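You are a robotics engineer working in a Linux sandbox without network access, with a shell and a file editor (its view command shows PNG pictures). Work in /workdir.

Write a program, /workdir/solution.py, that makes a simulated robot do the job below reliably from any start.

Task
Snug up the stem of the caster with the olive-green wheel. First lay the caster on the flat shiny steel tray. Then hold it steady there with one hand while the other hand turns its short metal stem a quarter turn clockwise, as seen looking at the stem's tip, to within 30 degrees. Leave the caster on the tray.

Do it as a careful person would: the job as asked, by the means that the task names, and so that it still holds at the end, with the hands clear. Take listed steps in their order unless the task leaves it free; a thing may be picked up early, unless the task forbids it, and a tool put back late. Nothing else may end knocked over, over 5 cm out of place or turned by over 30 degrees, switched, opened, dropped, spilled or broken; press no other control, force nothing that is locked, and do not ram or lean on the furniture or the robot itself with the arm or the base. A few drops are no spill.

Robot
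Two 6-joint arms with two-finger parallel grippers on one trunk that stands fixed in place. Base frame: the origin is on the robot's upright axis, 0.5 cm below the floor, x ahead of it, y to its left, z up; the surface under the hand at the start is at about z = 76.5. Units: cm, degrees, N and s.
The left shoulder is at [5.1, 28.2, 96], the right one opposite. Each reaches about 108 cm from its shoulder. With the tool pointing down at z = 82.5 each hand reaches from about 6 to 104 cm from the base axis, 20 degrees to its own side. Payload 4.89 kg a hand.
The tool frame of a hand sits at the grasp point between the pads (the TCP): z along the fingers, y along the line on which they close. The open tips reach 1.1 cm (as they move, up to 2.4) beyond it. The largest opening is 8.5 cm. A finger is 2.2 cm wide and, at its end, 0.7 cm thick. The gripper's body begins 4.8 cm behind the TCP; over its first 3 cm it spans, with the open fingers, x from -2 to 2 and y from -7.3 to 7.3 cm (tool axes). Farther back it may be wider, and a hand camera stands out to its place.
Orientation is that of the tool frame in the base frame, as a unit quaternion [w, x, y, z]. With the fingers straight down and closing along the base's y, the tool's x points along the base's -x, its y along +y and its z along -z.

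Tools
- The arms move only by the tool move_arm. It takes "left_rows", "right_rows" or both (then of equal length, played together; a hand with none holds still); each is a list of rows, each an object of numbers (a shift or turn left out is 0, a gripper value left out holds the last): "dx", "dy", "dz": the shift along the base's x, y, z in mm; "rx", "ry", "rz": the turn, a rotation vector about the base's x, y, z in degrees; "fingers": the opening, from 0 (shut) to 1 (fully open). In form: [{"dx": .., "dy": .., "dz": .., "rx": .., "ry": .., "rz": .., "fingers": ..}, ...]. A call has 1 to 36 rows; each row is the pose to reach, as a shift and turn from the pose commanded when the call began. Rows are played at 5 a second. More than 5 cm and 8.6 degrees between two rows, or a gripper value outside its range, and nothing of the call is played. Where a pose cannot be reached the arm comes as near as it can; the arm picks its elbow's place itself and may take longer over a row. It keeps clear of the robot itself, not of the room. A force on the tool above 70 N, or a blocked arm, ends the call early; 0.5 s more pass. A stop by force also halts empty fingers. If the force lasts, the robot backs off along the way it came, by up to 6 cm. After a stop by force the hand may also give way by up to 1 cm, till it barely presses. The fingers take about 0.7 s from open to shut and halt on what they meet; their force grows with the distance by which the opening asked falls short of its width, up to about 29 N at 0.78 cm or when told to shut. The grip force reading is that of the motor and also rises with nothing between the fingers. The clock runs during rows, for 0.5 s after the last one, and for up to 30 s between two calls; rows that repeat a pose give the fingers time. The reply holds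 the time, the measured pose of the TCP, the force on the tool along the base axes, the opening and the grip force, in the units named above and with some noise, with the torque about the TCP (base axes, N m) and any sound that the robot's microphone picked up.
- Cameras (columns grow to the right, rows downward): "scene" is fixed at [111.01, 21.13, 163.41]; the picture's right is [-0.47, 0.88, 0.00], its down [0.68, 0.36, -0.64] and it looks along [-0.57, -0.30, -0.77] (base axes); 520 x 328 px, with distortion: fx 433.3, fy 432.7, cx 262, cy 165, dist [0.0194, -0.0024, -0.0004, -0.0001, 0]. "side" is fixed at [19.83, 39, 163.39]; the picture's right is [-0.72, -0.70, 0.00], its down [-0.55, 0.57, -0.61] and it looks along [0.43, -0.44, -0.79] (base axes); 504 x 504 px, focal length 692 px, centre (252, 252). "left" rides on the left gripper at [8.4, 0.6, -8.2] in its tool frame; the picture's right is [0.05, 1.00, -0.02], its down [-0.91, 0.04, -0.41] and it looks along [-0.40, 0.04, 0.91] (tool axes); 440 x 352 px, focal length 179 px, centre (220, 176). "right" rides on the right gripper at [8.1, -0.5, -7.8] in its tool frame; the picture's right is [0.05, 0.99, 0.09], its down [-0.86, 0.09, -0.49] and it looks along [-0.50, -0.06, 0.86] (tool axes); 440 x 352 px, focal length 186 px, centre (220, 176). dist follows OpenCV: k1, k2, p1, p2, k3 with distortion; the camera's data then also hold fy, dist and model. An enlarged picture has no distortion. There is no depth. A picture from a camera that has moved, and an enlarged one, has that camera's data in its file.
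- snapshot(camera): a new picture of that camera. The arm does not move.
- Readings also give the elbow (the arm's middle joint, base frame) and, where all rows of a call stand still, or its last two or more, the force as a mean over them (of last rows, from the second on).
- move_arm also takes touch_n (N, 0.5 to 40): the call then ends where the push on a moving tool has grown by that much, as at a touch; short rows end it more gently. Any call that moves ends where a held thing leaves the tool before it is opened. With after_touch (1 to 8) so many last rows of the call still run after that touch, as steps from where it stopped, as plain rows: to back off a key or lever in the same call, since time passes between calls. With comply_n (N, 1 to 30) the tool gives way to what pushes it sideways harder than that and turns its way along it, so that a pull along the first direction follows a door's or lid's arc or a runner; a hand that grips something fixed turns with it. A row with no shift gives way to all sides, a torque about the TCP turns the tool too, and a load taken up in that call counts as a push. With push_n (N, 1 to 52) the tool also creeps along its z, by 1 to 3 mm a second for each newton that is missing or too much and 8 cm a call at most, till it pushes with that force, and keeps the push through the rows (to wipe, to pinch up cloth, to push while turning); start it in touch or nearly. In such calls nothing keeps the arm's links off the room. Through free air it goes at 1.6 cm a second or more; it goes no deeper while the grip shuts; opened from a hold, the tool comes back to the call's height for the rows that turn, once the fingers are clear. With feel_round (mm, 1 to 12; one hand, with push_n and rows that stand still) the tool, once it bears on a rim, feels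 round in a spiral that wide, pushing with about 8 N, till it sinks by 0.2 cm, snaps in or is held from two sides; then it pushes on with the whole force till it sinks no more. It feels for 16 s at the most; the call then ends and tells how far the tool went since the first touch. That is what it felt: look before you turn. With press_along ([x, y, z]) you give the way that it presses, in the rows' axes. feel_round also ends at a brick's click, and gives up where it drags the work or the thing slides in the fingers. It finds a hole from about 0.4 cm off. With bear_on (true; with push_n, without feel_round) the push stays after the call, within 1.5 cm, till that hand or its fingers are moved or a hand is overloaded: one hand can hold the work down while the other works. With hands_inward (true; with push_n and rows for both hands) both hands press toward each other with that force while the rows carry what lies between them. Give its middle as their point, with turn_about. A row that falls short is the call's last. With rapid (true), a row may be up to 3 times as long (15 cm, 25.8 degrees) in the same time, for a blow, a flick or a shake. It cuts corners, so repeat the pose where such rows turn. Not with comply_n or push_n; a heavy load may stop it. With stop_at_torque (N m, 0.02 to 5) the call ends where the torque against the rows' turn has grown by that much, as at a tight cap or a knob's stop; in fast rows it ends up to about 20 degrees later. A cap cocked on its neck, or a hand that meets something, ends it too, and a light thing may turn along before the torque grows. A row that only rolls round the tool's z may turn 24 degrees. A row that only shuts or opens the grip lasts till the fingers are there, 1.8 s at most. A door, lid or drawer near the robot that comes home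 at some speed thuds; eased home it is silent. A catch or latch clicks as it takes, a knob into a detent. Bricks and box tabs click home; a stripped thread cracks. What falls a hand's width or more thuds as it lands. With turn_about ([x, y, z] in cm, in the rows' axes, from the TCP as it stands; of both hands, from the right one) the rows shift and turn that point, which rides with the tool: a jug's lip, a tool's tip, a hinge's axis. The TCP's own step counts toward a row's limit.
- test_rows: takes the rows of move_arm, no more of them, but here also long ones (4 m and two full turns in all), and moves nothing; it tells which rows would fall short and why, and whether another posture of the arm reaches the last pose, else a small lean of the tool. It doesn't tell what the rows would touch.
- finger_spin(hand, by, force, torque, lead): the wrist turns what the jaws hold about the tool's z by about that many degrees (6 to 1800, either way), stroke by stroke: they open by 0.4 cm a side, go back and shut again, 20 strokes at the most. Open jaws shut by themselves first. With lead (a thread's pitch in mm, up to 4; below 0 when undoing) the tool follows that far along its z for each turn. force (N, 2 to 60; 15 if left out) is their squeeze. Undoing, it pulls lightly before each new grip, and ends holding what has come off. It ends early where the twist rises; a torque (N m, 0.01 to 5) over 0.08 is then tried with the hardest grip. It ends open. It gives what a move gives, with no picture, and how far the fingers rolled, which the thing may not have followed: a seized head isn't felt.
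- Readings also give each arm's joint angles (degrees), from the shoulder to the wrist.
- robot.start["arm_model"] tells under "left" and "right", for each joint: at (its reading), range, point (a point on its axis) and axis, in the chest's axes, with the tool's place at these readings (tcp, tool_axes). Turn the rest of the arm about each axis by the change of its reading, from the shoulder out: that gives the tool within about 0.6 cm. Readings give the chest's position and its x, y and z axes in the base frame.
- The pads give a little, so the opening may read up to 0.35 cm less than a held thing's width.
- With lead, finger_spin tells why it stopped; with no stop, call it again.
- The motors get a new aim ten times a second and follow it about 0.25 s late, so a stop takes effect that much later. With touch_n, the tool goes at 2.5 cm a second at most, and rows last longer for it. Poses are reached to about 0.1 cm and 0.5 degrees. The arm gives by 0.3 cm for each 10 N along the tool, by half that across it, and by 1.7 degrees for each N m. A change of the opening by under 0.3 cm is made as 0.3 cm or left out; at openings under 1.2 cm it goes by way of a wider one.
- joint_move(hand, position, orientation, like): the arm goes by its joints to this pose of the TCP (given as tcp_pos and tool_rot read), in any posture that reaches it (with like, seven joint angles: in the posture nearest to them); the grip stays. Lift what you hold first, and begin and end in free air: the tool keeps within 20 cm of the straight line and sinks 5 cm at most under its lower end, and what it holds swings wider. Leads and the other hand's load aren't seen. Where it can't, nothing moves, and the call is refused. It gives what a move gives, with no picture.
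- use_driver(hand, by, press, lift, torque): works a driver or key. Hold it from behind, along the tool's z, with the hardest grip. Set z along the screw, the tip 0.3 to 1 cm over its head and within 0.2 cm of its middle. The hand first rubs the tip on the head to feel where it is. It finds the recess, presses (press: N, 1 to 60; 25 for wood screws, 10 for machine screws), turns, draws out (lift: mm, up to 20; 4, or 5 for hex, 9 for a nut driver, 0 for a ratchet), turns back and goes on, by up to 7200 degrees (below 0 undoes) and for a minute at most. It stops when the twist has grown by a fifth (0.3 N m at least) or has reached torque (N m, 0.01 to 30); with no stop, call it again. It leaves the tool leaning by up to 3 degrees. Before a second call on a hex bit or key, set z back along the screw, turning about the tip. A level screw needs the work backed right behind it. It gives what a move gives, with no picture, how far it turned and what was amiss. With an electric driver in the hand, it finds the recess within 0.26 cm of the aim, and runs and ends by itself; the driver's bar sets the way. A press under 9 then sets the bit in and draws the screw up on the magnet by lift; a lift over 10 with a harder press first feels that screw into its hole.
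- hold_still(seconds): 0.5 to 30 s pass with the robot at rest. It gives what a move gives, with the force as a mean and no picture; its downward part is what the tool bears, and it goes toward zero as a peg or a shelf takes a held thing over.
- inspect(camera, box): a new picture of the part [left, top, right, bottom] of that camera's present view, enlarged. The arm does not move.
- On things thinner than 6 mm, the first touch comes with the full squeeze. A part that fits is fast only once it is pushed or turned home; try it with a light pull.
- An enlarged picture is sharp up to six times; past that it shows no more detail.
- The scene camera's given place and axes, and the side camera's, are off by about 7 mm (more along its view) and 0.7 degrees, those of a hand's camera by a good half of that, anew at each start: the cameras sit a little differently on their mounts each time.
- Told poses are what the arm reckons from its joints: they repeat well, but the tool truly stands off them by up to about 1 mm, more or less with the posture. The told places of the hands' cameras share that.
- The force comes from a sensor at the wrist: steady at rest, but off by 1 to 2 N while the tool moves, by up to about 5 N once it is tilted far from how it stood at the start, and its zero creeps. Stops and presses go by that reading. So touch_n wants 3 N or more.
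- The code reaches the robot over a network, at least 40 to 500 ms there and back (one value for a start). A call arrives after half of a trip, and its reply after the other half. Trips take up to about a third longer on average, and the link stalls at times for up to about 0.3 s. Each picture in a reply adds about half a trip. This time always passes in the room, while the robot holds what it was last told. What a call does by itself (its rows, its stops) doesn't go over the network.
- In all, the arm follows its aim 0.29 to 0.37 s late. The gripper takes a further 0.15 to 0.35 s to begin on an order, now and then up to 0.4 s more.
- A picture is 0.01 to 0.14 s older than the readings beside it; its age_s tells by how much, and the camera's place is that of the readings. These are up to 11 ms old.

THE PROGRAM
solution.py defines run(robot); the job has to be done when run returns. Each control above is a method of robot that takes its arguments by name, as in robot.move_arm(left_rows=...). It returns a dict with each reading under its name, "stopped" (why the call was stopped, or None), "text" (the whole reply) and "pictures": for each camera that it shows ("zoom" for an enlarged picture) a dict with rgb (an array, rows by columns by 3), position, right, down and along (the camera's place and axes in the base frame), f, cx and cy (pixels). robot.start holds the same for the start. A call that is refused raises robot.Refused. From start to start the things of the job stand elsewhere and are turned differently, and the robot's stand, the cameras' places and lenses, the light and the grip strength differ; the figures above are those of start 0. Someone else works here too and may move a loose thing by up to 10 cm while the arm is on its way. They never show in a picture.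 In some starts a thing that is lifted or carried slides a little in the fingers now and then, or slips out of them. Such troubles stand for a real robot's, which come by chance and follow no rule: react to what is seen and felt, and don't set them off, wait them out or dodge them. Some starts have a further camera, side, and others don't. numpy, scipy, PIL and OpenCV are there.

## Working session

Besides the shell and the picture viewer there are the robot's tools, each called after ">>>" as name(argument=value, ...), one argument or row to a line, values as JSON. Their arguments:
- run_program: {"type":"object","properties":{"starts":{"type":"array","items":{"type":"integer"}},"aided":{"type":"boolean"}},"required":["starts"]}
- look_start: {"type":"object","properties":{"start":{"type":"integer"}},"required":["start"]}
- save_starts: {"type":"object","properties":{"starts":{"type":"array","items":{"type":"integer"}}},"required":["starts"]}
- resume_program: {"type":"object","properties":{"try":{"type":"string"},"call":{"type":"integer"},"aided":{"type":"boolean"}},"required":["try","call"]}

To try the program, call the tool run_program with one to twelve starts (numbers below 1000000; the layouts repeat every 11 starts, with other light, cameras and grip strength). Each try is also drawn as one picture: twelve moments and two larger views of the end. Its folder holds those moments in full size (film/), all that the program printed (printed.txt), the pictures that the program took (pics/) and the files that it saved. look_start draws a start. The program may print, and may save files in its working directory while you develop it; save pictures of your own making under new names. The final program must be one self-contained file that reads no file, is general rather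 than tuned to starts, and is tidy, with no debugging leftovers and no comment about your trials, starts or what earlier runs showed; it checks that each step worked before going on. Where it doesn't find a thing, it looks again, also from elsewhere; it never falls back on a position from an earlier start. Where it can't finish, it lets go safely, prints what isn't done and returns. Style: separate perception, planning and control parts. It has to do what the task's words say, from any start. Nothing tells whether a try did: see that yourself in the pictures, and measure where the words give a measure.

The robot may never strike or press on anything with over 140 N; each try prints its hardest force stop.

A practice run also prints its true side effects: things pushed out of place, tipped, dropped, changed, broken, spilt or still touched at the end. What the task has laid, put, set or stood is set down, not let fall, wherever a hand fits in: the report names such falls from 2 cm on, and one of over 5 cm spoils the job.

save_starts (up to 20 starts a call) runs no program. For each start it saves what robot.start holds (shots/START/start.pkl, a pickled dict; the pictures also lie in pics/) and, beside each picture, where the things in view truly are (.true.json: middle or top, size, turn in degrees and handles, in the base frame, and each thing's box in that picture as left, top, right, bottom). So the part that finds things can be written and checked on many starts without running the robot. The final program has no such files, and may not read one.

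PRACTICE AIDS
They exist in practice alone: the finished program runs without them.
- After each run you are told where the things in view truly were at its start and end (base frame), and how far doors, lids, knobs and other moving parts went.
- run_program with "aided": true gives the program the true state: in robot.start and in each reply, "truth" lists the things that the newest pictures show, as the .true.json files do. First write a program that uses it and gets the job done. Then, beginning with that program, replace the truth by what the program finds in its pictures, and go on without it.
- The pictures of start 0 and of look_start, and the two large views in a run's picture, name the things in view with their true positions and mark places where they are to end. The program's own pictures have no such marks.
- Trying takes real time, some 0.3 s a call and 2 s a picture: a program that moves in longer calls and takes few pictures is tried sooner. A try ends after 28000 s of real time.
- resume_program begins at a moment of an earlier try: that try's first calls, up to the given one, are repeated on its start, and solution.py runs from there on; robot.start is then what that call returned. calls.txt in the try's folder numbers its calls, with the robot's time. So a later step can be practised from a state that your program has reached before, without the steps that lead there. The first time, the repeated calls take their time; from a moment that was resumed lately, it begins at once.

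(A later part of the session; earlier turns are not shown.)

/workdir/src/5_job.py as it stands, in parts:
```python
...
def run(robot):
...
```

>>> run_program(
  starts=[100,101,102,103,104,105,106,107,108,109,110],
)

```text
start 100: the program ran to its end; ended at 384 s after 175 calls; force stops 0; side effects: none; picture: runs/014_start100/film.png
truly, at the start (base frame, cm): swivel caster middle [45.0, 9.2, 79.2], turned -8.0 degrees; steel tray inside top [65.7, 16.7, 76.4], turned -20.0 degrees; caster stem middle [45.2, 15.7, 79.2], turned to 0.0 degrees (shut 0.0, open 360.0); sale box middle [66.2, 54.7, 82.2], turned -85.0 degrees; caster wheel middle [46.9, 5.3, 79.2], turned to -0.0 degrees (shut 0.0, open 360.0); microfibre cloth middle [34.1, 51.2, 76.5], its own corners [[22.6, 60.8, 76.5], [24.3, 40.4, 76.5], [44.8, 41.9, 76.5], [43.2, 62.3, 76.6]], 100% lying open; steel tray middle [65.7, 16.7, 76.8], turned -20.0 degrees; agitator cap bag middle [49.8, -24.6, 76.7], turned -115.0 degrees; fifty cent push bar middle [69.5, -24.6, 78.1], slid to -0.0 (shut 0.0, open 5.8); fifty cent coin slide middle [73.3, -24.9, 79.4], turned -95.0 degrees
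truly, at the end (base frame, cm): swivel caster middle [67.6, 16.0, 79.4], turned 149.0 degrees; steel tray inside top [65.7, 16.7, 76.4], turned -20.0 degrees; caster stem middle [64.9, 10.1, 79.4], turned to -90.0 degrees (shut 0.0, open 360.0); agitator cap bag middle [47.8, -44.5, 77.1], turned -82.0 degrees; agitator cap bag middle [53.1, -36.3, 76.7], turned -87.0 degrees; microfibre cloth middle [34.1, 51.2, 76.5], its own corners [[22.6, 60.8, 76.5], [24.3, 40.4, 76.5], [44.8, 41.9, 76.5], [43.2, 62.3, 76.6]], 100% lying open; agitator cap bag middle [49.8, -24.6, 76.7], turned -115.0 degrees; sale box middle [66.2, 54.7, 82.2], turned -85.0 degrees; clutch spring bag middle [67.5, -50.8, 77.2], turned -87.0 degrees; seventy-five cent push bar middle [71.6, -36.7, 78.1], slid to -0.0 (shut 0.0, open 5.8)
truly, parts that move: caster stem turns from 0 (shut) to 360 (open) degrees: 0 at the start, -90 to 0.6 on the way, -90 at the end; caster wheel turns from 0 (shut) to 360 (open) degrees: -0 at the start, -1.2 to 3 on the way, 2.9 at the end; fifty cent push bar slides from 0 (shut) to 58 (open) mm: -0 at the start, -0 to -0 on the way, -0 at the end; seventy-five cent push bar slides from 0 (shut) to 58 (open) mm: -0 at the start, -0 to -0 on the way, -0 at the end; pump pulley turns from 0 (shut) to 360 (open) degrees: 0 at the start, 0 to 0 on the way, 0 at the end
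Done: the caster lies on the tray, its stem turned 89 degrees clockwise.

start 101: the program ran to its end; ended at 376 s after 147 calls; force stops 0; side effects: none; picture: runs/014_start101/film.png
truly, at the start (base frame, cm): swivel caster middle [44.2, 4.7, 79.7], turned 14.0 degrees; steel tray inside top [68.0, -4.3, 76.8], turned -64.0 degrees; caster stem middle [41.9, 10.7, 79.7], turned to 0.0 degrees (shut 0.0, open 360.0); caster wheel middle [47.4, 1.8, 79.7], turned to -0.0 degrees (shut 0.0, open 360.0); agitator cap bag middle [47.3, -29.1, 77.2], turned -123.0 degrees; steel tray middle [68.0, -4.3, 77.2], turned -64.0 degrees; fifty cent push bar middle [68.4, -28.8, 78.6], slid to -0.0 (shut 0.0, open 5.8); fifty cent coin slide middle [72.3, -28.9, 79.8], turned -91.0 degrees; agitator cap bag middle [51.9, -40.1, 77.2], turned -86.0 degrees; seventy-five cent push bar middle [70.5, -40.1, 78.6], slid to -0.0 (shut 0.0, open 5.8); sale box middle [63.4, 52.4, 82.7], turned -86.0 degrees; seventy-five cent coin slide middle [74.3, -39.8, 79.8], turned -85.0 degrees; agitator cap bag middle [51.5, -47.7, 77.5], turned -99.0 degrees; microfibre cloth middle [31.3, 47.0, 76.9], its own corners [[19.7, 56.4, 76.9], [21.7, 36.0, 76.9], [42.2, 38.0, 76.9], [40.2, 58.3, 77.0]], 100% lying open
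truly, at the end (base frame, cm): swivel caster middle [68.3, -5.7, 79.9], turned 97.0 degrees; steel tray inside top [68.0, -4.3, 76.8], turned -64.0 degrees; caster stem middle [62.0, -7.2, 79.9], turned to -87.9 degrees (shut 0.0, open 360.0); agitator cap bag middle [51.9, -40.1, 77.2], turned -86.0 degrees; agitator cap bag middle [51.5, -47.7, 77.5], turned -99.0 degrees; agitator cap bag middle [47.3, -29.1, 77.2], turned -123.0 degrees; microfibre cloth middle [31.3, 47.0, 76.9], its own corners [[19.7, 56.4, 76.9], [21.7, 36.0, 76.9], [42.2, 38.0, 76.9], [40.2, 58.3, 77.0]], 100% lying open; sale box middle [63.4, 52.4, 82.7], turned -86.0 degrees; clutch spring bag middle [66.6, -54.3, 77.6], turned -86.0 degrees; seventy-five cent push bar middle [70.5, -40.1, 78.6], slid to -0.0 (shut 0.0, open 5.8); fifty cent push bar middle [68.4, -28.8, 78.6], slid to -0.0 (shut 0.0, open 5.8); seventy-five cent coin slide middle [74.3, -39.8, 79.8], turned -85.0 degrees
truly, parts that move: caster stem turns from 0 (shut) to 360 (open) degrees: 0 at the start, -87.9 to 3.8 on the way, -87.9 at the end; caster wheel turns from 0 (shut) to 360 (open) degrees: -0 at the start, -16 to -0 on the way, -11.6 at the end; fifty cent push bar slides from 0 (shut) to 58 (open) mm: -0 at the start, -0 to -0 on the way, -0 at the end; seventy-five cent push bar slides from 0 (shut) to 58 (open) mm: -0 at the start, -0 to -0 on the way, -0 at the end; pump pulley turns from 0 (shut) to 360 (open) degrees: 0 at the start, 0 to 0 on the way, 0 at the end
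Done: the caster lies on the tray, its stem turned 90 degrees clockwise.

start 102: the program ran to its end; ended at 338 s after 152 calls; force stops 0; side effects: none; picture: runs/014_start102/film.png
truly, at the start (base frame, cm): swivel caster middle [50.4, 2.3, 79.9], turned -19.0 degrees; steel tray inside top [77.1, -8.1, 77.1], turned 124.0 degrees; caster stem middle [51.9, 8.6, 79.9], turned to 0.0 degrees (shut 0.0, open 360.0); fifty cent push bar middle [72.9, -31.2, 78.8], slid to -0.0 (shut 0.0, open 5.8); fifty cent coin slide middle [76.5, -30.1, 80.1], turned -74.0 degrees; agitator cap bag middle [51.6, -33.4, 77.5], turned -82.0 degrees; agitator cap bag middle [56.0, -41.2, 77.4], turned -90.0 degrees; seventy-five cent push bar middle [74.5, -42.6, 78.8], slid to -0.0 (shut 0.0, open 5.8); seventy-five cent coin slide middle [78.4, -42.5, 80.1], turned -89.0 degrees; agitator cap bag middle [56.5, -47.7, 77.8], turned -90.0 degrees; steel tray middle [77.1, -8.1, 77.5], turned 124.0 degrees; caster wheel middle [51.5, -1.9, 79.9], turned to -0.0 degrees (shut 0.0, open 360.0); sale box middle [74.1, 47.7, 82.9], turned -88.0 degrees; microfibre cloth middle [41.6, 47.1, 77.2], its own corners [[30.7, 57.3, 77.2], [31.3, 36.8, 77.2], [51.9, 37.4, 77.2], [51.3, 57.8, 77.3]], 100% lying open; clutch spring bag middle [69.7, -56.5, 77.9], turned -90.0 degrees; pump pulley middle [96.5, -44.7, 89.4], turned to 0.0 degrees (shut 0.0, open 360.0)
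truly, at the end (base frame, cm): swivel caster middle [77.3, -9.3, 80.1], turned 100.0 degrees; steel tray inside top [77.1, -8.1, 77.1], turned 124.0 degrees; caster stem middle [71.1, -11.1, 80.1], turned to -91.8 degrees (shut 0.0, open 360.0); microfibre cloth middle [41.6, 47.1, 77.2], its own corners [[30.7, 57.3, 77.2], [31.3, 36.8, 77.2], [51.9, 37.4, 77.2], [51.3, 57.8, 77.3]], 100% lying open; agitator cap bag middle [51.6, -33.4, 77.5], turned -82.0 degrees; agitator cap bag middle [56.0, -41.2, 77.4], turned -90.0 degrees; agitator cap bag middle [56.5, -47.7, 77.8], turned -90.0 degrees; sale box middle [74.1, 47.7, 82.9], turned -88.0 degrees; clutch spring bag middle [69.7, -56.5, 77.9], turned -90.0 degrees
truly, parts that move: caster stem turns from 0 (shut) to 360 (open) degrees: 0 at the start, -91.8 to 0 on the way, -91.8 at the end; fifty cent push bar slides from 0 (shut) to 58 (open) mm: -0 at the start, -0 to -0 on the way, -0 at the end; seventy-five cent push bar slides from 0 (shut) to 58 (open) mm: -0 at the start, -0 to -0 on the way, -0 at the end; caster wheel turns from 0 (shut) to 360 (open) degrees: -0 at the start, -0 to 20.3 on the way, 20.1 at the end; pump pulley turns from 0 (shut) to 360 (open) degrees: 0 at the start, 0 to 0 on the way, 0 at the end
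Done: the caster lies on the tray, its stem turned 92 degrees clockwise.

start 103: the program ran to its end; ended at 356 s after 144 calls; force stops 0; side effects: none; picture: runs/014_start103/film.png
truly, at the start (base frame, cm): swivel caster middle [47.4, 2.2, 78.9], turned -13.0 degrees; steel tray inside top [87.3, -20.2, 76.1], turned 49.0 degrees; caster stem middle [48.1, 8.7, 78.9], turned to 0.0 degrees (shut 0.0, open 360.0); fifty cent push bar middle [66.5, -34.9, 77.8], slid to -0.0 (shut 0.0, open 5.8); fifty cent coin slide middle [70.3, -35.7, 79.0], turned -101.0 degrees; seventy-five cent push bar middle [65.8, -47.3, 77.8], slid to -0.0 (shut 0.0, open 5.8); agitator cap bag middle [47.6, -43.6, 76.4], turned -97.0 degrees; agitator cap bag middle [41.8, -32.1, 76.4], turned -59.0 degrees; seventy-five cent coin slide middle [69.6, -47.6, 79.0], turned -96.0 degrees; sale box middle [76.0, 44.5, 81.9], turned -94.0 degrees; caster wheel middle [48.9, -1.8, 78.9], turned to -0.0 degrees (shut 0.0, open 360.0); agitator cap bag middle [47.3, -50.2, 76.7], turned -97.0 degrees; microfibre cloth middle [44.3, 45.8, 76.2], its own corners [[34.7, 57.3, 76.1], [32.8, 36.9, 76.2], [53.3, 34.9, 76.2], [55.3, 55.2, 76.2]], 100% lying open; pump pulley middle [86.7, -53.4, 88.3], turned to 0.0 degrees (shut 0.0, open 360.0); clutch spring bag middle [59.3, -60.4, 76.9], turned -97.0 degrees; drive block bag middle [66.1, -60.8, 77.1], turned -97.0 degrees
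truly, at the end (base frame, cm): swivel caster middle [84.3, -18.8, 79.1], turned 25.0 degrees; steel tray inside top [87.3, -20.2, 76.1], turned 49.0 degrees; caster stem middle [80.9, -13.3, 79.1], turned to -90.8 degrees (shut 0.0, open 360.0); agitator cap bag middle [47.6, -43.6, 76.4], turned -97.0 degrees; microfibre cloth middle [44.3, 45.8, 76.2], its own corners [[34.7, 57.3, 76.1], [32.8, 36.9, 76.2], [53.3, 34.9, 76.2], [55.3, 55.2, 76.2]], 100% lying open; agitator cap bag middle [47.3, -50.2, 76.7], turned -97.0 degrees; agitator cap bag middle [41.8, -32.1, 76.4], turned -59.0 degrees; seventy-five cent push bar middle [65.8, -47.3, 77.8], slid to -0.0 (shut 0.0, open 5.8); fifty cent push bar middle [66.5, -34.9, 77.8], slid to -0.0 (shut 0.0, open 5.8); clutch spring bag middle [59.3, -60.4, 76.9], turned -97.0 degrees; seventy-five cent coin slide middle [69.6, -47.6, 79.0], turned -96.0 degrees; fifty cent coin slide middle [70.3, -35.7, 79.0], turned -101.0 degrees
truly, parts that move: caster stem turns from 0 (shut) to 360 (open) degrees: 0 at the start, -90.8 to 0 on the way, -90.8 at the end; fifty cent push bar slides from 0 (shut) to 58 (open) mm: -0 at the start, -0 to -0 on the way, -0 at the end; seventy-five cent push bar slides from 0 (shut) to 58 (open) mm: -0 at the start, -0 to -0 on the way, -0 at the end; caster wheel turns from 0 (shut) to 360 (open) degrees: -0 at the start, -0.1 to 3.9 on the way, 3.6 at the end; pump pulley turns from 0 (shut) to 360 (open) degrees: 0 at the start, 0 to 0 on the way, 0 at the end
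Done: the caster lies on the tray, its stem turned 92 degrees clockwise.

start 104: the program ran to its end; ended at 385 s after 171 calls; force stops 0; side effects: none; picture: runs/014_start104/film.png
truly, at the start (base frame, cm): swivel caster middle [47.0, 9.2, 79.9], turned -11.0 degrees; steel tray inside top [73.3, 1.9, 77.1], turned 52.0 degrees; caster stem middle [47.5, 15.7, 79.9], turned to 0.0 degrees (shut 0.0, open 360.0); sale box middle [65.7, 53.9, 82.9], turned -97.0 degrees; agitator cap bag middle [50.6, -24.5, 77.4], turned -91.0 degrees; fifty cent push bar middle [71.4, -23.8, 78.8], slid to -0.0 (shut 0.0, open 5.8); fifty cent coin slide middle [75.1, -23.0, 80.0], turned -78.0 degrees; agitator cap bag middle [55.7, -35.7, 77.4], turned -85.0 degrees; caster wheel middle [48.7, 5.2, 79.9], turned to -0.0 degrees (shut 0.0, open 360.0); seventy-five cent push bar middle [74.3, -35.6, 78.8], slid to -0.0 (shut 0.0, open 5.8); steel tray middle [73.3, 1.9, 77.4], turned 52.0 degrees; seventy-five cent coin slide middle [78.1, -35.2, 80.0], turned -84.0 degrees; agitator cap bag middle [55.9, -42.6, 77.8], turned -76.0 degrees; microfibre cloth middle [34.3, 51.3, 77.2], its own corners [[22.7, 60.5, 77.2], [24.9, 40.2, 77.2], [45.3, 42.3, 77.2], [43.2, 62.6, 77.2]], 100% lying open; measuring jug middle [93.1, 70.4, 84.1], turned 145.0 degrees
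truly, at the end (base frame, cm): swivel caster middle [72.1, 0.6, 80.1], turned 41.0 degrees; steel tray inside top [73.3, 1.9, 77.1], turned 52.0 degrees; caster stem middle [67.3, 4.9, 80.1], turned to -89.9 degrees (shut 0.0, open 360.0); agitator cap bag middle [55.9, -42.6, 77.8], turned -76.0 degrees; agitator cap bag middle [55.7, -35.7, 77.4], turned -85.0 degrees; microfibre cloth middle [34.3, 51.3, 77.2], its own corners [[22.7, 60.5, 77.2], [24.9, 40.2, 77.2], [45.3, 42.3, 77.2], [43.2, 62.6, 77.2]], 100% lying open; sale box middle [65.7, 53.9, 82.9], turned -97.0 degrees; agitator cap bag middle [50.6, -24.5, 77.4], turned -91.0 degrees; clutch spring bag middle [70.5, -49.8, 77.9], turned -85.0 degrees
truly, parts that move: caster stem turns from 0 (shut) to 360 (open) degrees: 0 at the start, -89.9 to 0.1 on the way, -89.9 at the end; fifty cent push bar slides from 0 (shut) to 58 (open) mm: -0 at the start, -0 to -0 on the way, -0 at the end; caster wheel turns from 0 (shut) to 360 (open) degrees: -0 at the start, -0.3 to 23.1 on the way, 15.1 at the end; seventy-five cent push bar slides from 0 (shut) to 58 (open) mm: -0 at the start, -0 to -0 on the way, -0 at the end; pump pulley turns from 0 (shut) to 360 (open) degrees: 0 at the start, 0 to 0 on the way, 0 at the end
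Done: the caster lies on the tray, its stem turned 93 degrees clockwise.

start 105: the program ran to its end; ended at 420 s after 179 calls; force stops 0; side effects: none; picture: runs/014_start105/film.png
truly, at the start (base frame, cm): swivel caster middle [47.4, -3.2, 78.4], turned -14.0 degrees; steel tray inside top [81.3, -16.6, 75.6], turned 73.0 degrees; caster stem middle [48.2, 3.2, 78.4], turned to 0.0 degrees (shut 0.0, open 360.0); agitator cap bag middle [47.0, -37.3, 75.9], turned -100.0 degrees; fifty cent push bar middle [71.4, -41.4, 77.3], slid to -0.0 (shut 0.0, open 5.8); fifty cent coin slide middle [75.2, -41.7, 78.5], turned -95.0 degrees; sale box middle [72.2, 39.0, 81.4], turned -96.0 degrees; seventy-five cent push bar middle [67.2, -52.2, 77.3], slid to -0.0 (shut 0.0, open 5.8); agitator cap bag middle [48.2, -50.2, 75.9], turned -88.0 degrees; seventy-five cent coin slide middle [71.1, -52.4, 78.5], turned -93.0 degrees; agitator cap bag middle [48.9, -55.9, 76.2], turned -94.0 degrees; caster wheel middle [48.9, -7.2, 78.4], turned to -0.0 degrees (shut 0.0, open 360.0); microfibre cloth middle [41.5, 39.8, 75.7], its own corners [[31.4, 50.8, 75.6], [30.4, 30.4, 75.7], [50.9, 29.3, 75.7], [52.0, 49.7, 75.7]], 100% lying open; steel tray middle [81.3, -16.6, 75.9], turned 73.0 degrees; pump pulley middle [88.4, -57.3, 87.8], turned to 0.0 degrees (shut 0.0, open 360.0); clutch spring bag middle [61.3, -65.6, 76.4], turned -94.0 degrees
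truly, at the end (base frame, cm): swivel caster middle [80.7, -17.5, 78.6], turned 49.0 degrees; steel tray inside top [81.3, -16.6, 75.6], turned 73.0 degrees; caster stem middle [75.4, -13.8, 78.6], turned to -90.2 degrees (shut 0.0, open 360.0); microfibre cloth middle [41.5, 39.8, 75.7], its own corners [[31.4, 50.8, 75.6], [30.4, 30.4, 75.7], [50.9, 29.3, 75.7], [52.0, 49.7, 75.7]], 100% lying open; agitator cap bag middle [47.0, -37.3, 75.9], turned -100.0 degrees; agitator cap bag middle [48.2, -50.2, 75.9], turned -88.0 degrees; agitator cap bag middle [48.9, -55.9, 76.2], turned -94.0 degrees; sale box middle [72.2, 39.0, 81.4], turned -96.0 degrees; seventy-five cent push bar middle [67.2, -52.2, 77.3], slid to -0.0 (shut 0.0, open 5.8); fifty cent push bar middle [71.4, -41.4, 77.3], slid to -0.0 (shut 0.0, open 5.8); seventy-five cent coin slide middle [71.1, -52.4, 78.5], turned -93.0 degrees
truly, parts that move: caster stem turns from 0 (shut) to 360 (open) degrees: 0 at the start, -90.2 to 1.7 on the way, -90.2 at the end; fifty cent push bar slides from 0 (shut) to 58 (open) mm: -0 at the start, -0 to -0 on the way, -0 at the end; seventy-five cent push bar slides from 0 (shut) to 58 (open) mm: -0 at the start, -0 to -0 on the way, -0 at the end; caster wheel turns from 0 (shut) to 360 (open) degrees: -0 at the start, -21.3 to -0 on the way, -20.1 at the end; pump pulley turns from 0 (shut) to 360 (open) degrees: 0 at the start, 0 to 0 on the way, 0 at the end
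Done: the caster lies on the tray, its stem turned 91 degrees clockwise.

start 106: the program ran to its end; ended at 429 s after 179 calls; force stops 0; side effects: none; picture: runs/014_start106/film.png
truly, at the start (base frame, cm): swivel caster middle [46.1, 1.7, 78.5], turned 15.0 degrees; steel tray inside top [80.9, -9.8, 75.6], turned 95.0 degrees; caster stem middle [43.7, 7.7, 78.5], turned to 0.0 degrees (shut 0.0, open 360.0); agitator cap bag middle [44.2, -32.7, 76.0], turned -104.0 degrees; sale box middle [69.3, 45.6, 81.5], turned -87.0 degrees; caster wheel middle [49.4, -1.1, 78.5], turned to -0.0 degrees (shut 0.0, open 360.0); agitator cap bag middle [49.6, -42.6, 75.9], turned -92.0 degrees; fifty cent push bar middle [68.3, -34.0, 77.4], slid to -0.0 (shut 0.0, open 5.8); fifty cent coin slide middle [72.1, -34.2, 78.6], turned -93.0 degrees; agitator cap bag middle [49.9, -49.2, 76.3], turned -92.0 degrees; seventy-five cent push bar middle [68.1, -44.6, 77.4], slid to -0.0 (shut 0.0, open 5.8); seventy-five cent coin slide middle [71.9, -44.6, 78.6], turned -90.0 degrees
truly, at the end (base frame, cm): swivel caster middle [78.3, -12.3, 78.7], turned 89.0 degrees; steel tray inside top [80.9, -9.7, 75.6], turned 95.0 degrees; caster stem middle [71.8, -13.0, 78.7], turned to -89.2 degrees (shut 0.0, open 360.0); agitator cap bag middle [49.6, -42.6, 75.9], turned -92.0 degrees; microfibre cloth middle [38.1, 46.2, 75.7], its own corners [[27.5, 56.7, 75.7], [27.5, 36.2, 75.7], [48.0, 36.0, 75.7], [48.2, 56.5, 75.8]], 100% lying open; agitator cap bag middle [44.2, -32.7, 76.0], turned -104.0 degrees; agitator cap bag middle [49.9, -49.2, 76.3], turned -92.0 degrees; sale box middle [69.3, 45.6, 81.5], turned -87.0 degrees;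 seventy-five cent push bar middle [68.1, -44.6, 77.4], slid to -0.0 (shut 0.0, open 5.8); fifty cent push bar middle [68.3, -34.0, 77.4], slid to -0.0 (shut 0.0, open 5.8); clutch spring bag middle [62.7, -58.3, 76.4], turned -92.0 degrees; seventy-five cent coin slide middle [71.9, -44.6, 78.6], turned -90.0 degrees; fifty cent coin slide middle [72.1, -34.2, 78.6], turned -93.0 degrees
truly, parts that move: caster stem turns from 0 (shut) to 360 (open) degrees: 0 at the start, -89.3 to 0 on the way, -89.2 at the end; caster wheel turns from 0 (shut) to 360 (open) degrees: -0 at the start, -0 to 21.5 on the way, 21.2 at the end; fifty cent push bar slides from 0 (shut) to 58 (open) mm: -0 at the start, -0 to -0 on the way, -0 at the end; seventy-five cent push bar slides from 0 (shut) to 58 (open) mm: -0 at the start, -0 to -0 on the way, -0 at the end; pump pulley turns from 0 (shut) to 360 (open) degrees: 0 at the start, 0 to 0 on the way, 0 at the end
Done: the caster lies on the tray, its stem turned 91 degrees clockwise.

start 107: the program ran to its end; ended at 400 s after 163 calls; force stops 0; side effects: none; picture: runs/014_start107/film.png
truly, at the start (base frame, cm): swivel caster middle [50.1, 7.0, 78.2], turned 16.0 degrees; steel tray inside top [88.1, -0.2, 75.4], turned 6.0 degrees; caster stem middle [47.6, 13.0, 78.2], turned to 0.0 degrees (shut 0.0, open 360.0); agitator cap bag middle [55.5, -26.6, 75.7], turned -86.0 degrees; agitator cap bag middle [58.5, -37.2, 75.7], turned -85.0 degrees; fifty cent push bar middle [80.3, -22.5, 77.1], slid to -0.0 (shut 0.0, open 5.8); caster wheel middle [53.4, 4.3, 78.2], turned to -0.0 degrees (shut 0.0, open 360.0); fifty cent coin slide middle [84.1, -22.8, 78.4], turned -94.0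 degrees; seventy-five cent push bar middle [77.1, -36.9, 77.1], slid to -0.0 (shut 0.0, open 5.8); agitator cap bag middle [59.6, -43.7, 76.1], turned -85.0 degrees; microfibre cloth middle [36.4, 49.5, 75.5], its own corners [[24.6, 58.7, 75.5], [27.0, 38.4, 75.5], [47.5, 40.7, 75.5], [45.1, 61.0, 75.6]], 100% lying open; seventy-five cent coin slide middle [80.9, -36.5, 78.4], turned -84.0 degrees; sale box middle [68.4, 54.2, 81.2], turned -83.0 degrees; clutch spring bag middle [73.5, -51.2, 76.2], turned -85.0 degrees; steel tray middle [88.1, -0.2, 75.7], turned 6.0 degrees
truly, at the end (base frame, cm): swivel caster middle [89.1, -3.3, 78.4], turned 158.0 degrees; steel tray inside top [88.1, -0.2, 75.4], turned 6.0 degrees; caster stem middle [87.4, -9.6, 78.4], turned to -89.9 degrees (shut 0.0, open 360.0); microfibre cloth middle [36.4, 49.5, 75.5], its own corners [[24.6, 58.7, 75.5], [27.0, 38.4, 75.5], [47.5, 40.7, 75.5], [45.1, 61.0, 75.6]], 100% lying open; agitator cap bag middle [58.5, -37.2, 75.7], turned -85.0 degrees; agitator cap bag middle [59.6, -43.7, 76.1], turned -85.0 degrees; agitator cap bag middle [55.5, -26.6, 75.7], turned -86.0 degrees; sale box middle [68.4, 54.2, 81.2], turned -83.0 degrees
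truly, parts that move: caster stem turns from 0 (shut) to 360 (open) degrees: 0 at the start, -90 to 0 on the way, -89.9 at the end; fifty cent push bar slides from 0 (shut) to 58 (open) mm: -0 at the start, -0 to -0 on the way, -0 at the end; caster wheel turns from 0 (shut) to 360 (open) degrees: -0 at the start, -0.1 to 16.1 on the way, 16 at the end; seventy-five cent push bar slides from 0 (shut) to 58 (open) mm: -0 at the start, -0 to -0 on the way, -0 at the end; pump pulley turns from 0 (shut) to 360 (open) degrees: 0 at the start, 0 to 0 on the way, 0 at the end
Done: the caster lies on the tray, its stem turned 92 degrees clockwise.

start 108: the program ran to its end; ended at 412 s after 198 calls; force stops 0; side effects: none; picture: runs/014_start108/film.png
truly, at the start (base frame, cm): swivel caster middle [46.8, -1.1, 79.6], turned -3.0 degrees; steel tray inside top [44.4, -18.9, 76.7], turned -69.0 degrees; caster stem middle [46.4, 5.4, 79.6], turned to 0.0 degrees (shut 0.0, open 360.0); steel tray middle [44.4, -18.9, 77.1], turned -69.0 degrees; agitator cap bag middle [52.2, -36.7, 77.1], turned -96.0 degrees; caster wheel middle [49.0, -4.8, 79.5], turned to -0.0 degrees (shut 0.0, open 360.0); sale box middle [71.4, 37.4, 82.5], turned -90.0 degrees; agitator cap bag middle [53.1, -46.3, 77.0], turned -90.0 degrees; fifty cent push bar middle [75.4, -36.1, 78.5], slid to -0.0 (shut 0.0, open 5.8); microfibre cloth middle [39.5, 42.2, 76.8], its own corners [[28.6, 52.4, 76.8], [29.0, 32.0, 76.8], [49.6, 32.3, 76.8], [49.2, 52.7, 76.9]], 100% lying open; fifty cent coin slide middle [79.2, -36.0, 79.7], turned -89.0 degrees; agitator cap bag middle [53.5, -52.9, 77.4], turned -90.0 degrees; seventy-five cent push bar middle [71.6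, -47.8, 78.5], slid to -0.0 (shut 0.0, open 5.8); seventy-five cent coin slide middle [75.4, -47.8, 79.7], turned -89.0 degrees
truly, at the end (base frame, cm): swivel caster middle [44.3, -17.5, 79.8], turned -86.0 degrees; steel tray inside top [44.4, -18.9, 76.7], turned -69.0 degrees; caster stem middle [50.7, -16.4, 79.8], turned to -90.2 degrees (shut 0.0, open 360.0); microfibre cloth middle [39.5, 42.2, 76.8], its own corners [[28.6, 52.4, 76.8], [29.0, 32.0, 76.8], [49.6, 32.3, 76.8], [49.2, 52.7, 76.9]], 100% lying open; agitator cap bag middle [52.2, -36.7, 77.1], turned -96.0 degrees; agitator cap bag middle [53.1, -46.3, 77.0], turned -90.0 degrees; agitator cap bag middle [53.5, -52.9, 77.4], turned -90.0 degrees; caster wheel middle [40.9, -20.2, 79.7], turned to -5.3 degrees (shut 0.0, open 360.0); sale box middle [71.4, 37.4, 82.5], turned -90.0 degrees; steel tray middle [44.4, -18.9, 77.1], turned -69.0 degrees; seventy-five cent push bar middle [71.6, -47.8, 78.5], slid to -0.0 (shut 0.0, open 5.8)
truly, parts that move: caster stem turns from 0 (shut) to 360 (open) degrees: 0 at the start, -90.2 to 0.5 on the way, -90.2 at the end; caster wheel turns from 0 (shut) to 360 (open) degrees: -0 at the start, -5.3 to -0 on the way, -5.3 at the end; fifty cent push bar slides from 0 (shut) to 58 (open) mm: -0 at the start, -0 to -0 on the way, -0 at the end; seventy-five cent push bar slides from 0 (shut) to 58 (open) mm: -0 at the start, -0 to -0 on the way, -0 at the end
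Done: the caster lies on the tray, its stem turned 90 degrees clockwise.

start 109: the program ran to its end; ended at 393 s after 181 calls; force stops 0; side effects: none; picture: runs/014_start109/film.png
truly, at the start (base frame, cm): swivel caster middle [45.7, 4.8, 78.1], turned 14.0 degrees; steel tray inside top [72.6, -3.2, 75.3], turned -47.0 degrees; caster stem middle [43.4, 10.8, 78.1], turned to 0.0 degrees (shut 0.0, open 360.0); caster wheel middle [49.0, 1.9, 78.1], turned to -0.0 degrees (shut 0.0, open 360.0); sale box middle [66.0, 46.3, 81.1], turned -85.0 degrees; agitator cap bag middle [45.3, -29.3, 75.7], turned -58.0 degrees; fifty cent push bar middle [70.7, -27.1, 77.0], slid to -0.0 (shut 0.0, open 5.8); fifty cent coin slide middle [74.5, -26.8, 78.3], turned -86.0 degrees; agitator cap bag middle [53.6, -39.1, 75.6], turned -88.0 degrees; microfibre cloth middle [36.3, 48.8, 75.4], its own corners [[25.1, 58.6, 75.4], [26.3, 38.1, 75.4], [46.9, 39.3, 75.4], [45.7, 59.7, 75.5]], 100% lying open; steel tray middle [72.6, -3.2, 75.7], turned -47.0 degrees; seventy-five cent push bar middle [72.1, -39.8, 77.0], slid to -0.0 (shut 0.0, open 5.8); agitator cap bag middle [54.3, -45.6, 76.0], turned -88.0 degrees; seventy-five cent coin slide middle [76.0, -39.6, 78.3], turned -87.0 degrees
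truly, at the end (base frame, cm): swivel caster middle [73.1, -4.1, 78.3], turned 110.0 degrees; steel tray inside top [72.6, -3.2, 75.3], turned -47.0 degrees; caster stem middle [67.3, -7.0, 78.3], turned to -89.7 degrees (shut 0.0, open 360.0); agitator cap bag middle [53.6, -39.1, 75.6], turned -88.0 degrees; microfibre cloth middle [36.3, 48.8, 75.4], its own corners [[25.1, 58.6, 75.4], [26.3, 38.1, 75.4], [46.9, 39.3, 75.4], [45.7, 59.7, 75.5]], 100% lying open; agitator cap bag middle [54.3, -45.6, 76.0], turned -88.0 degrees; agitator cap bag middle [45.3, -29.3, 75.7], turned -58.0 degrees; sale box middle [66.0, 46.3, 81.1], turned -85.0 degrees; clutch spring bag middle [67.7, -53.9, 76.1], turned -88.0 degrees
truly, parts that move: caster stem turns from 0 (shut) to 360 (open) degrees: 0 at the start, -89.7 to 0.1 on the way, -89.7 at the end; caster wheel turns from 0 (shut) to 360 (open) degrees: -0 at the start, -7.8 to 0.9 on the way, 0.6 at the end; fifty cent push bar slides from 0 (shut) to 58 (open) mm: -0 at the start, -0 to -0 on the way, -0 at the end; seventy-five cent push bar slides from 0 (shut) to 58 (open) mm: -0 at the start, -0 to -0 on the way, -0 at the end; pump pulley turns from 0 (shut) to 360 (open) degrees: 0 at the start, 0 to 0 on the way, 0 at the end
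Done: the caster lies on the tray, its stem turned 91 degrees clockwise.

start 110: the program ran to its end; ended at 410 s after 186 calls; force stops 0; side effects: none; picture: runs/014_start110/film.png
truly, at the start (base frame, cm): swivel caster middle [52.6, 5.4, 79.9], turned 1.0 degrees; steel tray inside top [76.9, -11.7, 77.1], turned 122.0 degrees; caster stem middle [51.8, 11.8, 79.9], turned to 0.0 degrees (shut 0.0, open 360.0); caster wheel middle [55.1, 1.8, 79.9], turned to -0.0 degrees (shut 0.0, open 360.0); agitator cap bag middle [50.4, -31.0, 77.4], turned -85.0 degrees; steel tray middle [76.9, -11.7, 77.4], turned 122.0 degrees; sale box middle [78.5, 47.4, 82.9], turned -103.0 degrees; microfibre cloth middle [48.2, 48.2, 77.2], its own corners [[38.1, 59.2, 77.2], [37.1, 38.8, 77.2], [57.6, 37.6, 77.2], [58.7, 58.0, 77.2]], 100% lying open; fifty cent push bar middle [74.5, -33.3, 78.8], slid to -0.0 (shut 0.0, open 5.8); agitator cap bag middle [55.4, -41.0, 77.4], turned -94.0 degrees; fifty cent coin slide middle [78.3, -33.7, 80.1], turned -96.0 degrees
truly, at the end (base frame, cm): swivel caster middle [77.1, -13.0, 80.1], turned 98.0 degrees; steel tray inside top [76.9, -11.7, 77.1], turned 122.0 degrees; caster stem middle [70.9, -14.7, 80.1], turned to -90.8 degrees (shut 0.0, open 360.0); microfibre cloth middle [48.2, 48.2, 77.2], its own corners [[38.1, 59.2, 77.2], [37.1, 38.8, 77.2], [57.6, 37.6, 77.2], [58.7, 58.0, 77.2]], 100% lying open; agitator cap bag middle [50.3, -50.4, 77.8], turned -105.0 degrees; agitator cap bag middle [55.4, -41.0, 77.4], turned -94.0 degrees; agitator cap bag middle [50.4, -31.0, 77.4], turned -85.0 degrees; clutch spring bag middle [67.8, -57.3, 77.9], turned -94.0 degrees; seventy-five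 cent push bar middle [73.7, -43.9, 78.8], slid to -0.0 (shut 0.0, open 5.8)
truly, parts that move: caster stem turns from 0 (shut) to 360 (open) degrees: 0 at the start, -90.8 to 1.4 on the way, -90.8 at the end; caster wheel turns from 0 (shut) to 360 (open) degrees: -0 at the start, -29.7 to -0 on the way, -22.9 at the end; fifty cent push bar slides from 0 (shut) to 58 (open) mm: -0 at the start, -0 to -0 on the way, -0 at the end; seventy-five cent push bar slides from 0 (shut) to 58 (open) mm: -0 at the start, -0 to -0 on the way, -0 at the end; pump pulley turns from 0 (shut) to 360 (open) degrees: 0 at the start, 0 to 0 on the way, 0 at the end
Done: the caster lies on the tray, its stem turned 90 degrees clockwise.
```

View /workdir/runs/014_start108/film.png

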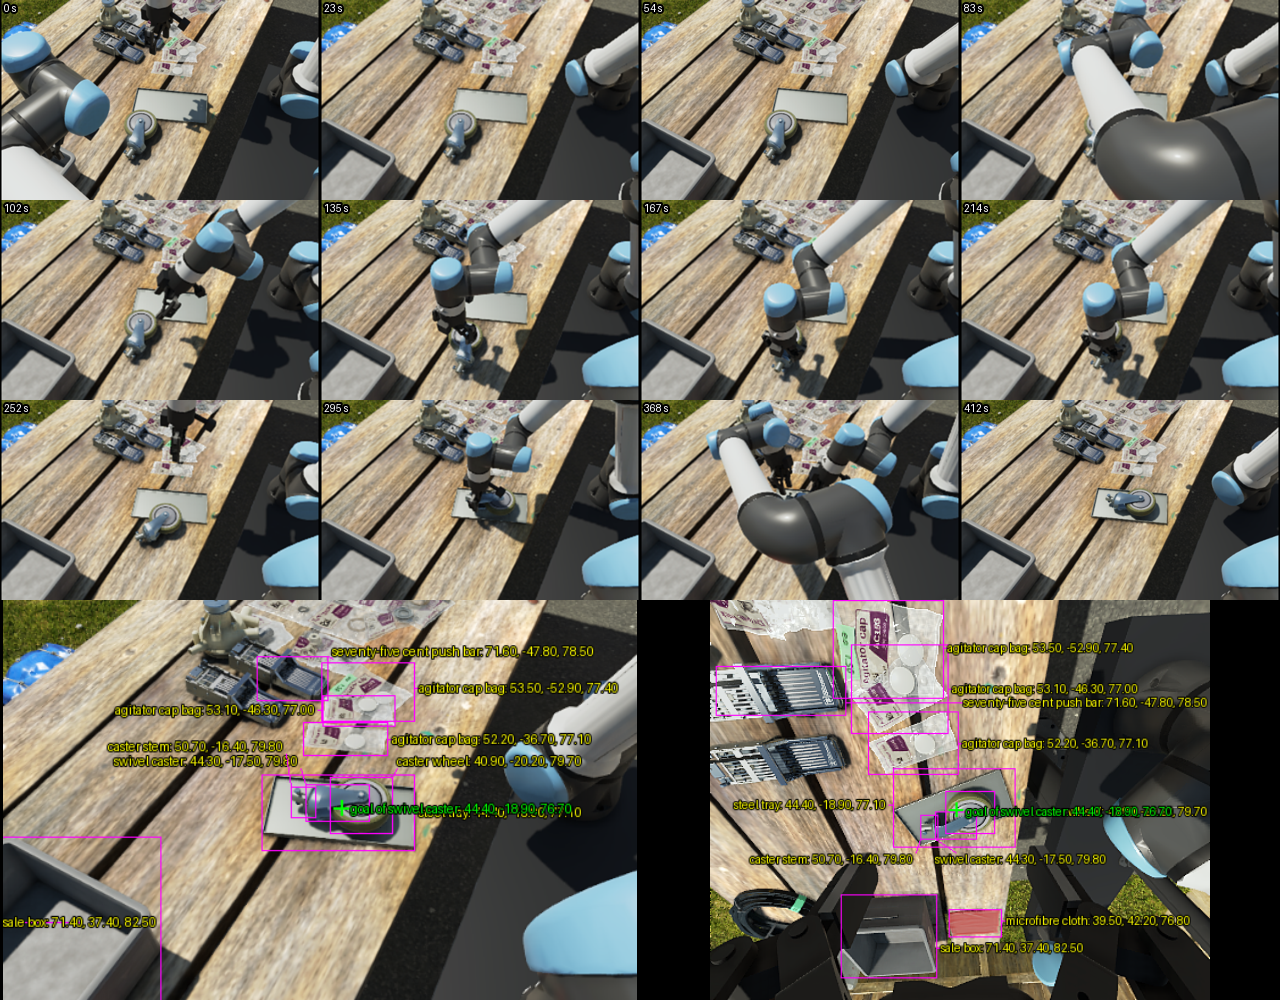

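```bash
cd /workdir && cut -c1-230 runs/014_start108/calls.txt | sed -n 48,135p; ls runs/014_start108 runs/014_start108/pics | head -30
```

```text
48 110.5 s inspect
49 115.5 s move_arm
50 115.7 s inspect
51 126.8 s move_arm
52 130.9 s move_arm
53 131.0 s snapshot
54 132.2 s inspect
55 134.6 s move_arm
56 135.9 s move_arm
57 138.0 s move_arm
58 138.1 s snapshot
59 139.1 s inspect
60 149.1 s move_arm
61 149.2 s snapshot
62 150.4 s inspect
63 155.8 s move_arm
64 155.9 s snapshot
65 157.6 s hold_still
66 159.5 s move_arm
67 162.8 s move_arm
68 163.9 s hold_still
69 164.0 s snapshot
70 165.7 s hold_still
71 167.4 s move_arm
72 168.5 s hold_still
73 170.2 s move_arm
74 171.3 s hold_still
75 173.0 s move_arm
76 174.1 s hold_still
77 175.8 s move_arm
78 177.0 s hold_still
79 178.7 s move_arm
80 179.8 s hold_still
81 181.9 s move_arm
82 183.8 s move_arm
83 185.5 s move_arm
84 187.6 s move_arm
85 187.8 s snapshot
86 188.7 s inspect
87 200.4 s move_arm
88 200.6 s snapshot
89 201.7 s inspect
90 207.0 s move_arm
91 207.2 s snapshot
92 208.8 s hold_still
93 210.7 s move_arm
94 214.0 s move_arm
95 215.1 s hold_still
96 215.2 s snapshot
97 218.6 s move_arm
98 219.8 s hold_still
99 219.9 s snapshot
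100 223.4 s move_arm
101 224.6 s hold_still
102 224.7 s snapshot
103 226.7 s move_arm
104 227.8 s hold_still
105 228.9 s hold_still
106 231.9 s move_arm
107 233.6 s move_arm
108 235.3 s move_arm
109 237.6 s move_arm
110 237.8 s snapshot
111 238.9 s inspect
112 242.6 s move_arm
113 242.7 s inspect
114 251.7 s move_arm
115 254.8 s move_arm
116 254.9 s snapshot
117 256.2 s inspect
118 261.6 s move_arm
119 261.7 s snapshot
120 263.5 s hold_still
121 265.8 s move_arm
122 268.9 s move_arm
123 270.0 s hold_still
124 270.1 s snapshot
125 273.8 s move_arm
126 274.9 s hold_still
127 275.0 s snapshot
128 278.8 s move_arm
129 280.0 s hold_still
130 280.1 s snapshot
131 283.7 s move_arm
132 284.8 s hold_still
133 284.9 s snapshot
134 285.6 s inspect
135 288.1 s move_arm
runs/014_start108:
calls.txt
film
film.png
pics
printed.txt
solution.py

runs/014_start108/pics:
000_left.json
000_left.png
000_right.json
000_right.png
000_scene.json
000_scene.png
000_side.json
000_side.png
004_left.json
004_left.png
006_left.json
006_left.png
008_left.json
008_left.png
011_left.json
011_left.png
013_left.json
013_left.png
015_left.json
015_left.png
019_right.json
```

```bash
cd /workdir && cat > dev/slips.py <<'E'
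"""Classify grips of the carry from the call pattern of a final-build run."""
import sys,re
for d in sys.argv[1:]:
    rows=[l.split() for l in open(d+'/calls.txt') if re.match(r'\d+ ',l)]
    s=''.join({'move_arm':'m','snapshot':'s','inspect':'i','hold_still':'h'}[r[3]] for r in rows)
    takes=[m.start() for m in re.finditer('msh',s)]
    out=[]
    for a in takes:
        seg=re.match(r'msh(.*?)msi',s[a:]).group(1)
        # a weighing with no picture after it, right after a move = the load or the crown was gone
        first=re.match(r'm+(?:hs[is]*m*)*(h?)',seg)
        checks=len(re.findall('hs',seg))
        down='i' in seg
        out.append((int(rows[a][0]),seg, 'delivered' if down else ('lost' if 'mhh' in seg else 'put back')))
    print(d,len(s))
    for o in out: print('    ',o)
E
python3 dev/slips.py runs/014_*
```

```text
runs/014_start100 175
     (63, 'mmhsmhsmhhmmm', 'lost')
     (88, 'mmhsmhsmhsmhsmhsmhsmhsimhmhmhmhmhmmm', 'delivered')
runs/014_start101 147
     (64, 'mmhsmhsmhsmhsmhsimhsmhshmhmhmhmmm', 'delivered')
runs/014_start102 152
     (55, 'mmhsmhsmhsmhsmhsmhsmhsmhsmhsimhsmhshmhmhmhmmm', 'delivered')
runs/014_start103 144
     (55, 'mmhsmhsmhsmhsmhsmhsmhsimhsmhshmhmhmhmmm', 'delivered')
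runs/014_start104 171
     (55, 'mmhshmmmm', 'put back')
     (81, 'mmhsmhsmhsmhsmhsmhsmhsimhsmhshmhmhmhmmm', 'delivered')
runs/014_start105 179
     (63, 'mmhsmhhmmm', 'lost')
     (88, 'mmhsmhsmhsmhsmhsmhsmhsimhsmhshmhmhmhmmm', 'delivered')
runs/014_start106 179
     (56, 'mmhsmhhmmm', 'lost')
     (81, 'mmhsmhsmhsmhsmhsmhsmhsmhsmhsmhsimhsmhshmhmhmmm', 'delivered')
runs/014_start107 163
     (55, 'mmhsmhsmhsmhsmhsmhsmhsmhsmhsmhsimhsmhshmhmhmhmmm', 'delivered')
runs/014_start108 198
     (63, 'mmhshmhmhmhmhmhmmm', 'put back')
     (90, 'mmhsmhsmhsmhhmmm', 'lost')
     (118, 'mmhsmhsmhsmhsimhsmhshmhmhmhmmm', 'delivered')
runs/014_start109 181
     (56, 'mmhsmhsmhhmmm', 'lost')
     (81, 'mmhsmhsmhsmhsmhsmhsmhsmhsmhsmhsmhsmhsimhsmhmhmhmmm', 'delivered')
runs/014_start110 186
     (64, 'mmhshmmmm', 'put back')
     (82, 'mmhsmhsmhsmhsmhsmhsmhsmhsmhsmhsmhsmhsimhsmhshmhmhmmm', 'delivered')
```

```bash
cd /workdir && python3 - <<'E'
import glob,re,cv2,numpy as np,os
rowsimg=[]
for st,a in ((100,63),(105,63),(106,56),(109,56),(104,55),(110,64)):
    fs=sorted(f for f in glob.glob(f'runs/014_start{st}/pics/*.png') if int(os.path.basename(f)[:3])>a and 'zoom' not in f)[:4]
    ims=[]
    for f in fs:
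        im=cv2.resize(cv2.imread(f),(300,240)); cv2.putText(im,f'{st} {os.path.basename(f)}',(4,16),0,0.5,(0,255,255),2); ims.append(im)
    rowsimg.append(np.hstack(ims))
cv2.imwrite('tmp/slips.png',np.vstack(rowsimg))
E
```

```text
(no output)
```

View /workdir/tmp/slips.png

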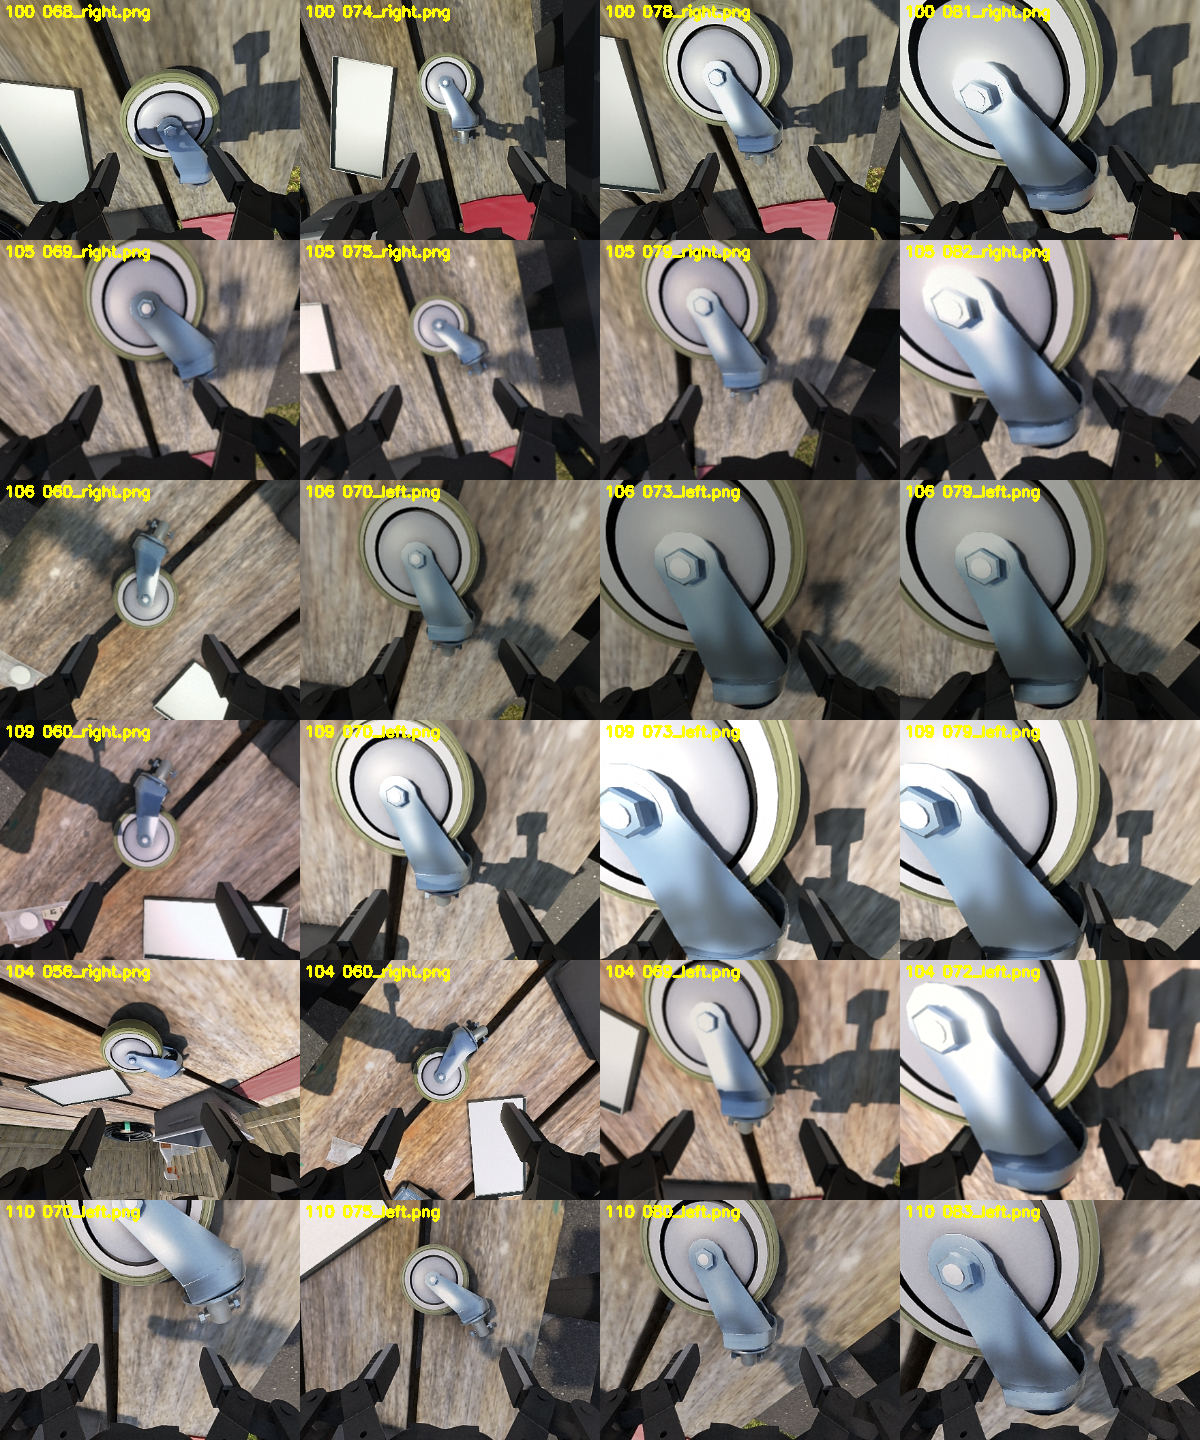

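```bash
cd /workdir && cat > dev/around.py <<'E'
import glob,re,cv2,numpy as np,os,sys
def strip(d,a,n=5):
    rows=[l.split() for l in open(d+'/calls.txt') if re.match(r'\d+ ',l)]
    calls=[(int(r[0]),r[3]) for r in rows if r[3] in('snapshot','inspect')]
    fs=sorted(f for f in glob.glob(d+'/pics/*.png') if not os.path.basename(f).startswith('000'))
    assert len(fs)==len(calls),(len(fs),len(calls))
    ims=[]
    for (c,k),f in zip(calls,fs):
        if c>a and k=='snapshot' and len(ims)<n:
            im=cv2.resize(cv2.imread(f),(240,192)); cv2.putText(im,f'{d[-3:]} call {c}',(4,16),0,0.5,(0,255,255),2); ims.append(im)
    return np.hstack(ims)
if __name__=='__main__':
    A=sys.argv[1:]
    cv2.imwrite('tmp/slips.png',np.vstack([strip(glob.glob(f'runs/*_start{s}')[-1],int(a)) for s,a in zip(A[::2],A[1::2])]))
E
python3 dev/around.py 100 63 105 63 106 56 109 56 104 55 110 64 108 63
```

```text
(no output)
```

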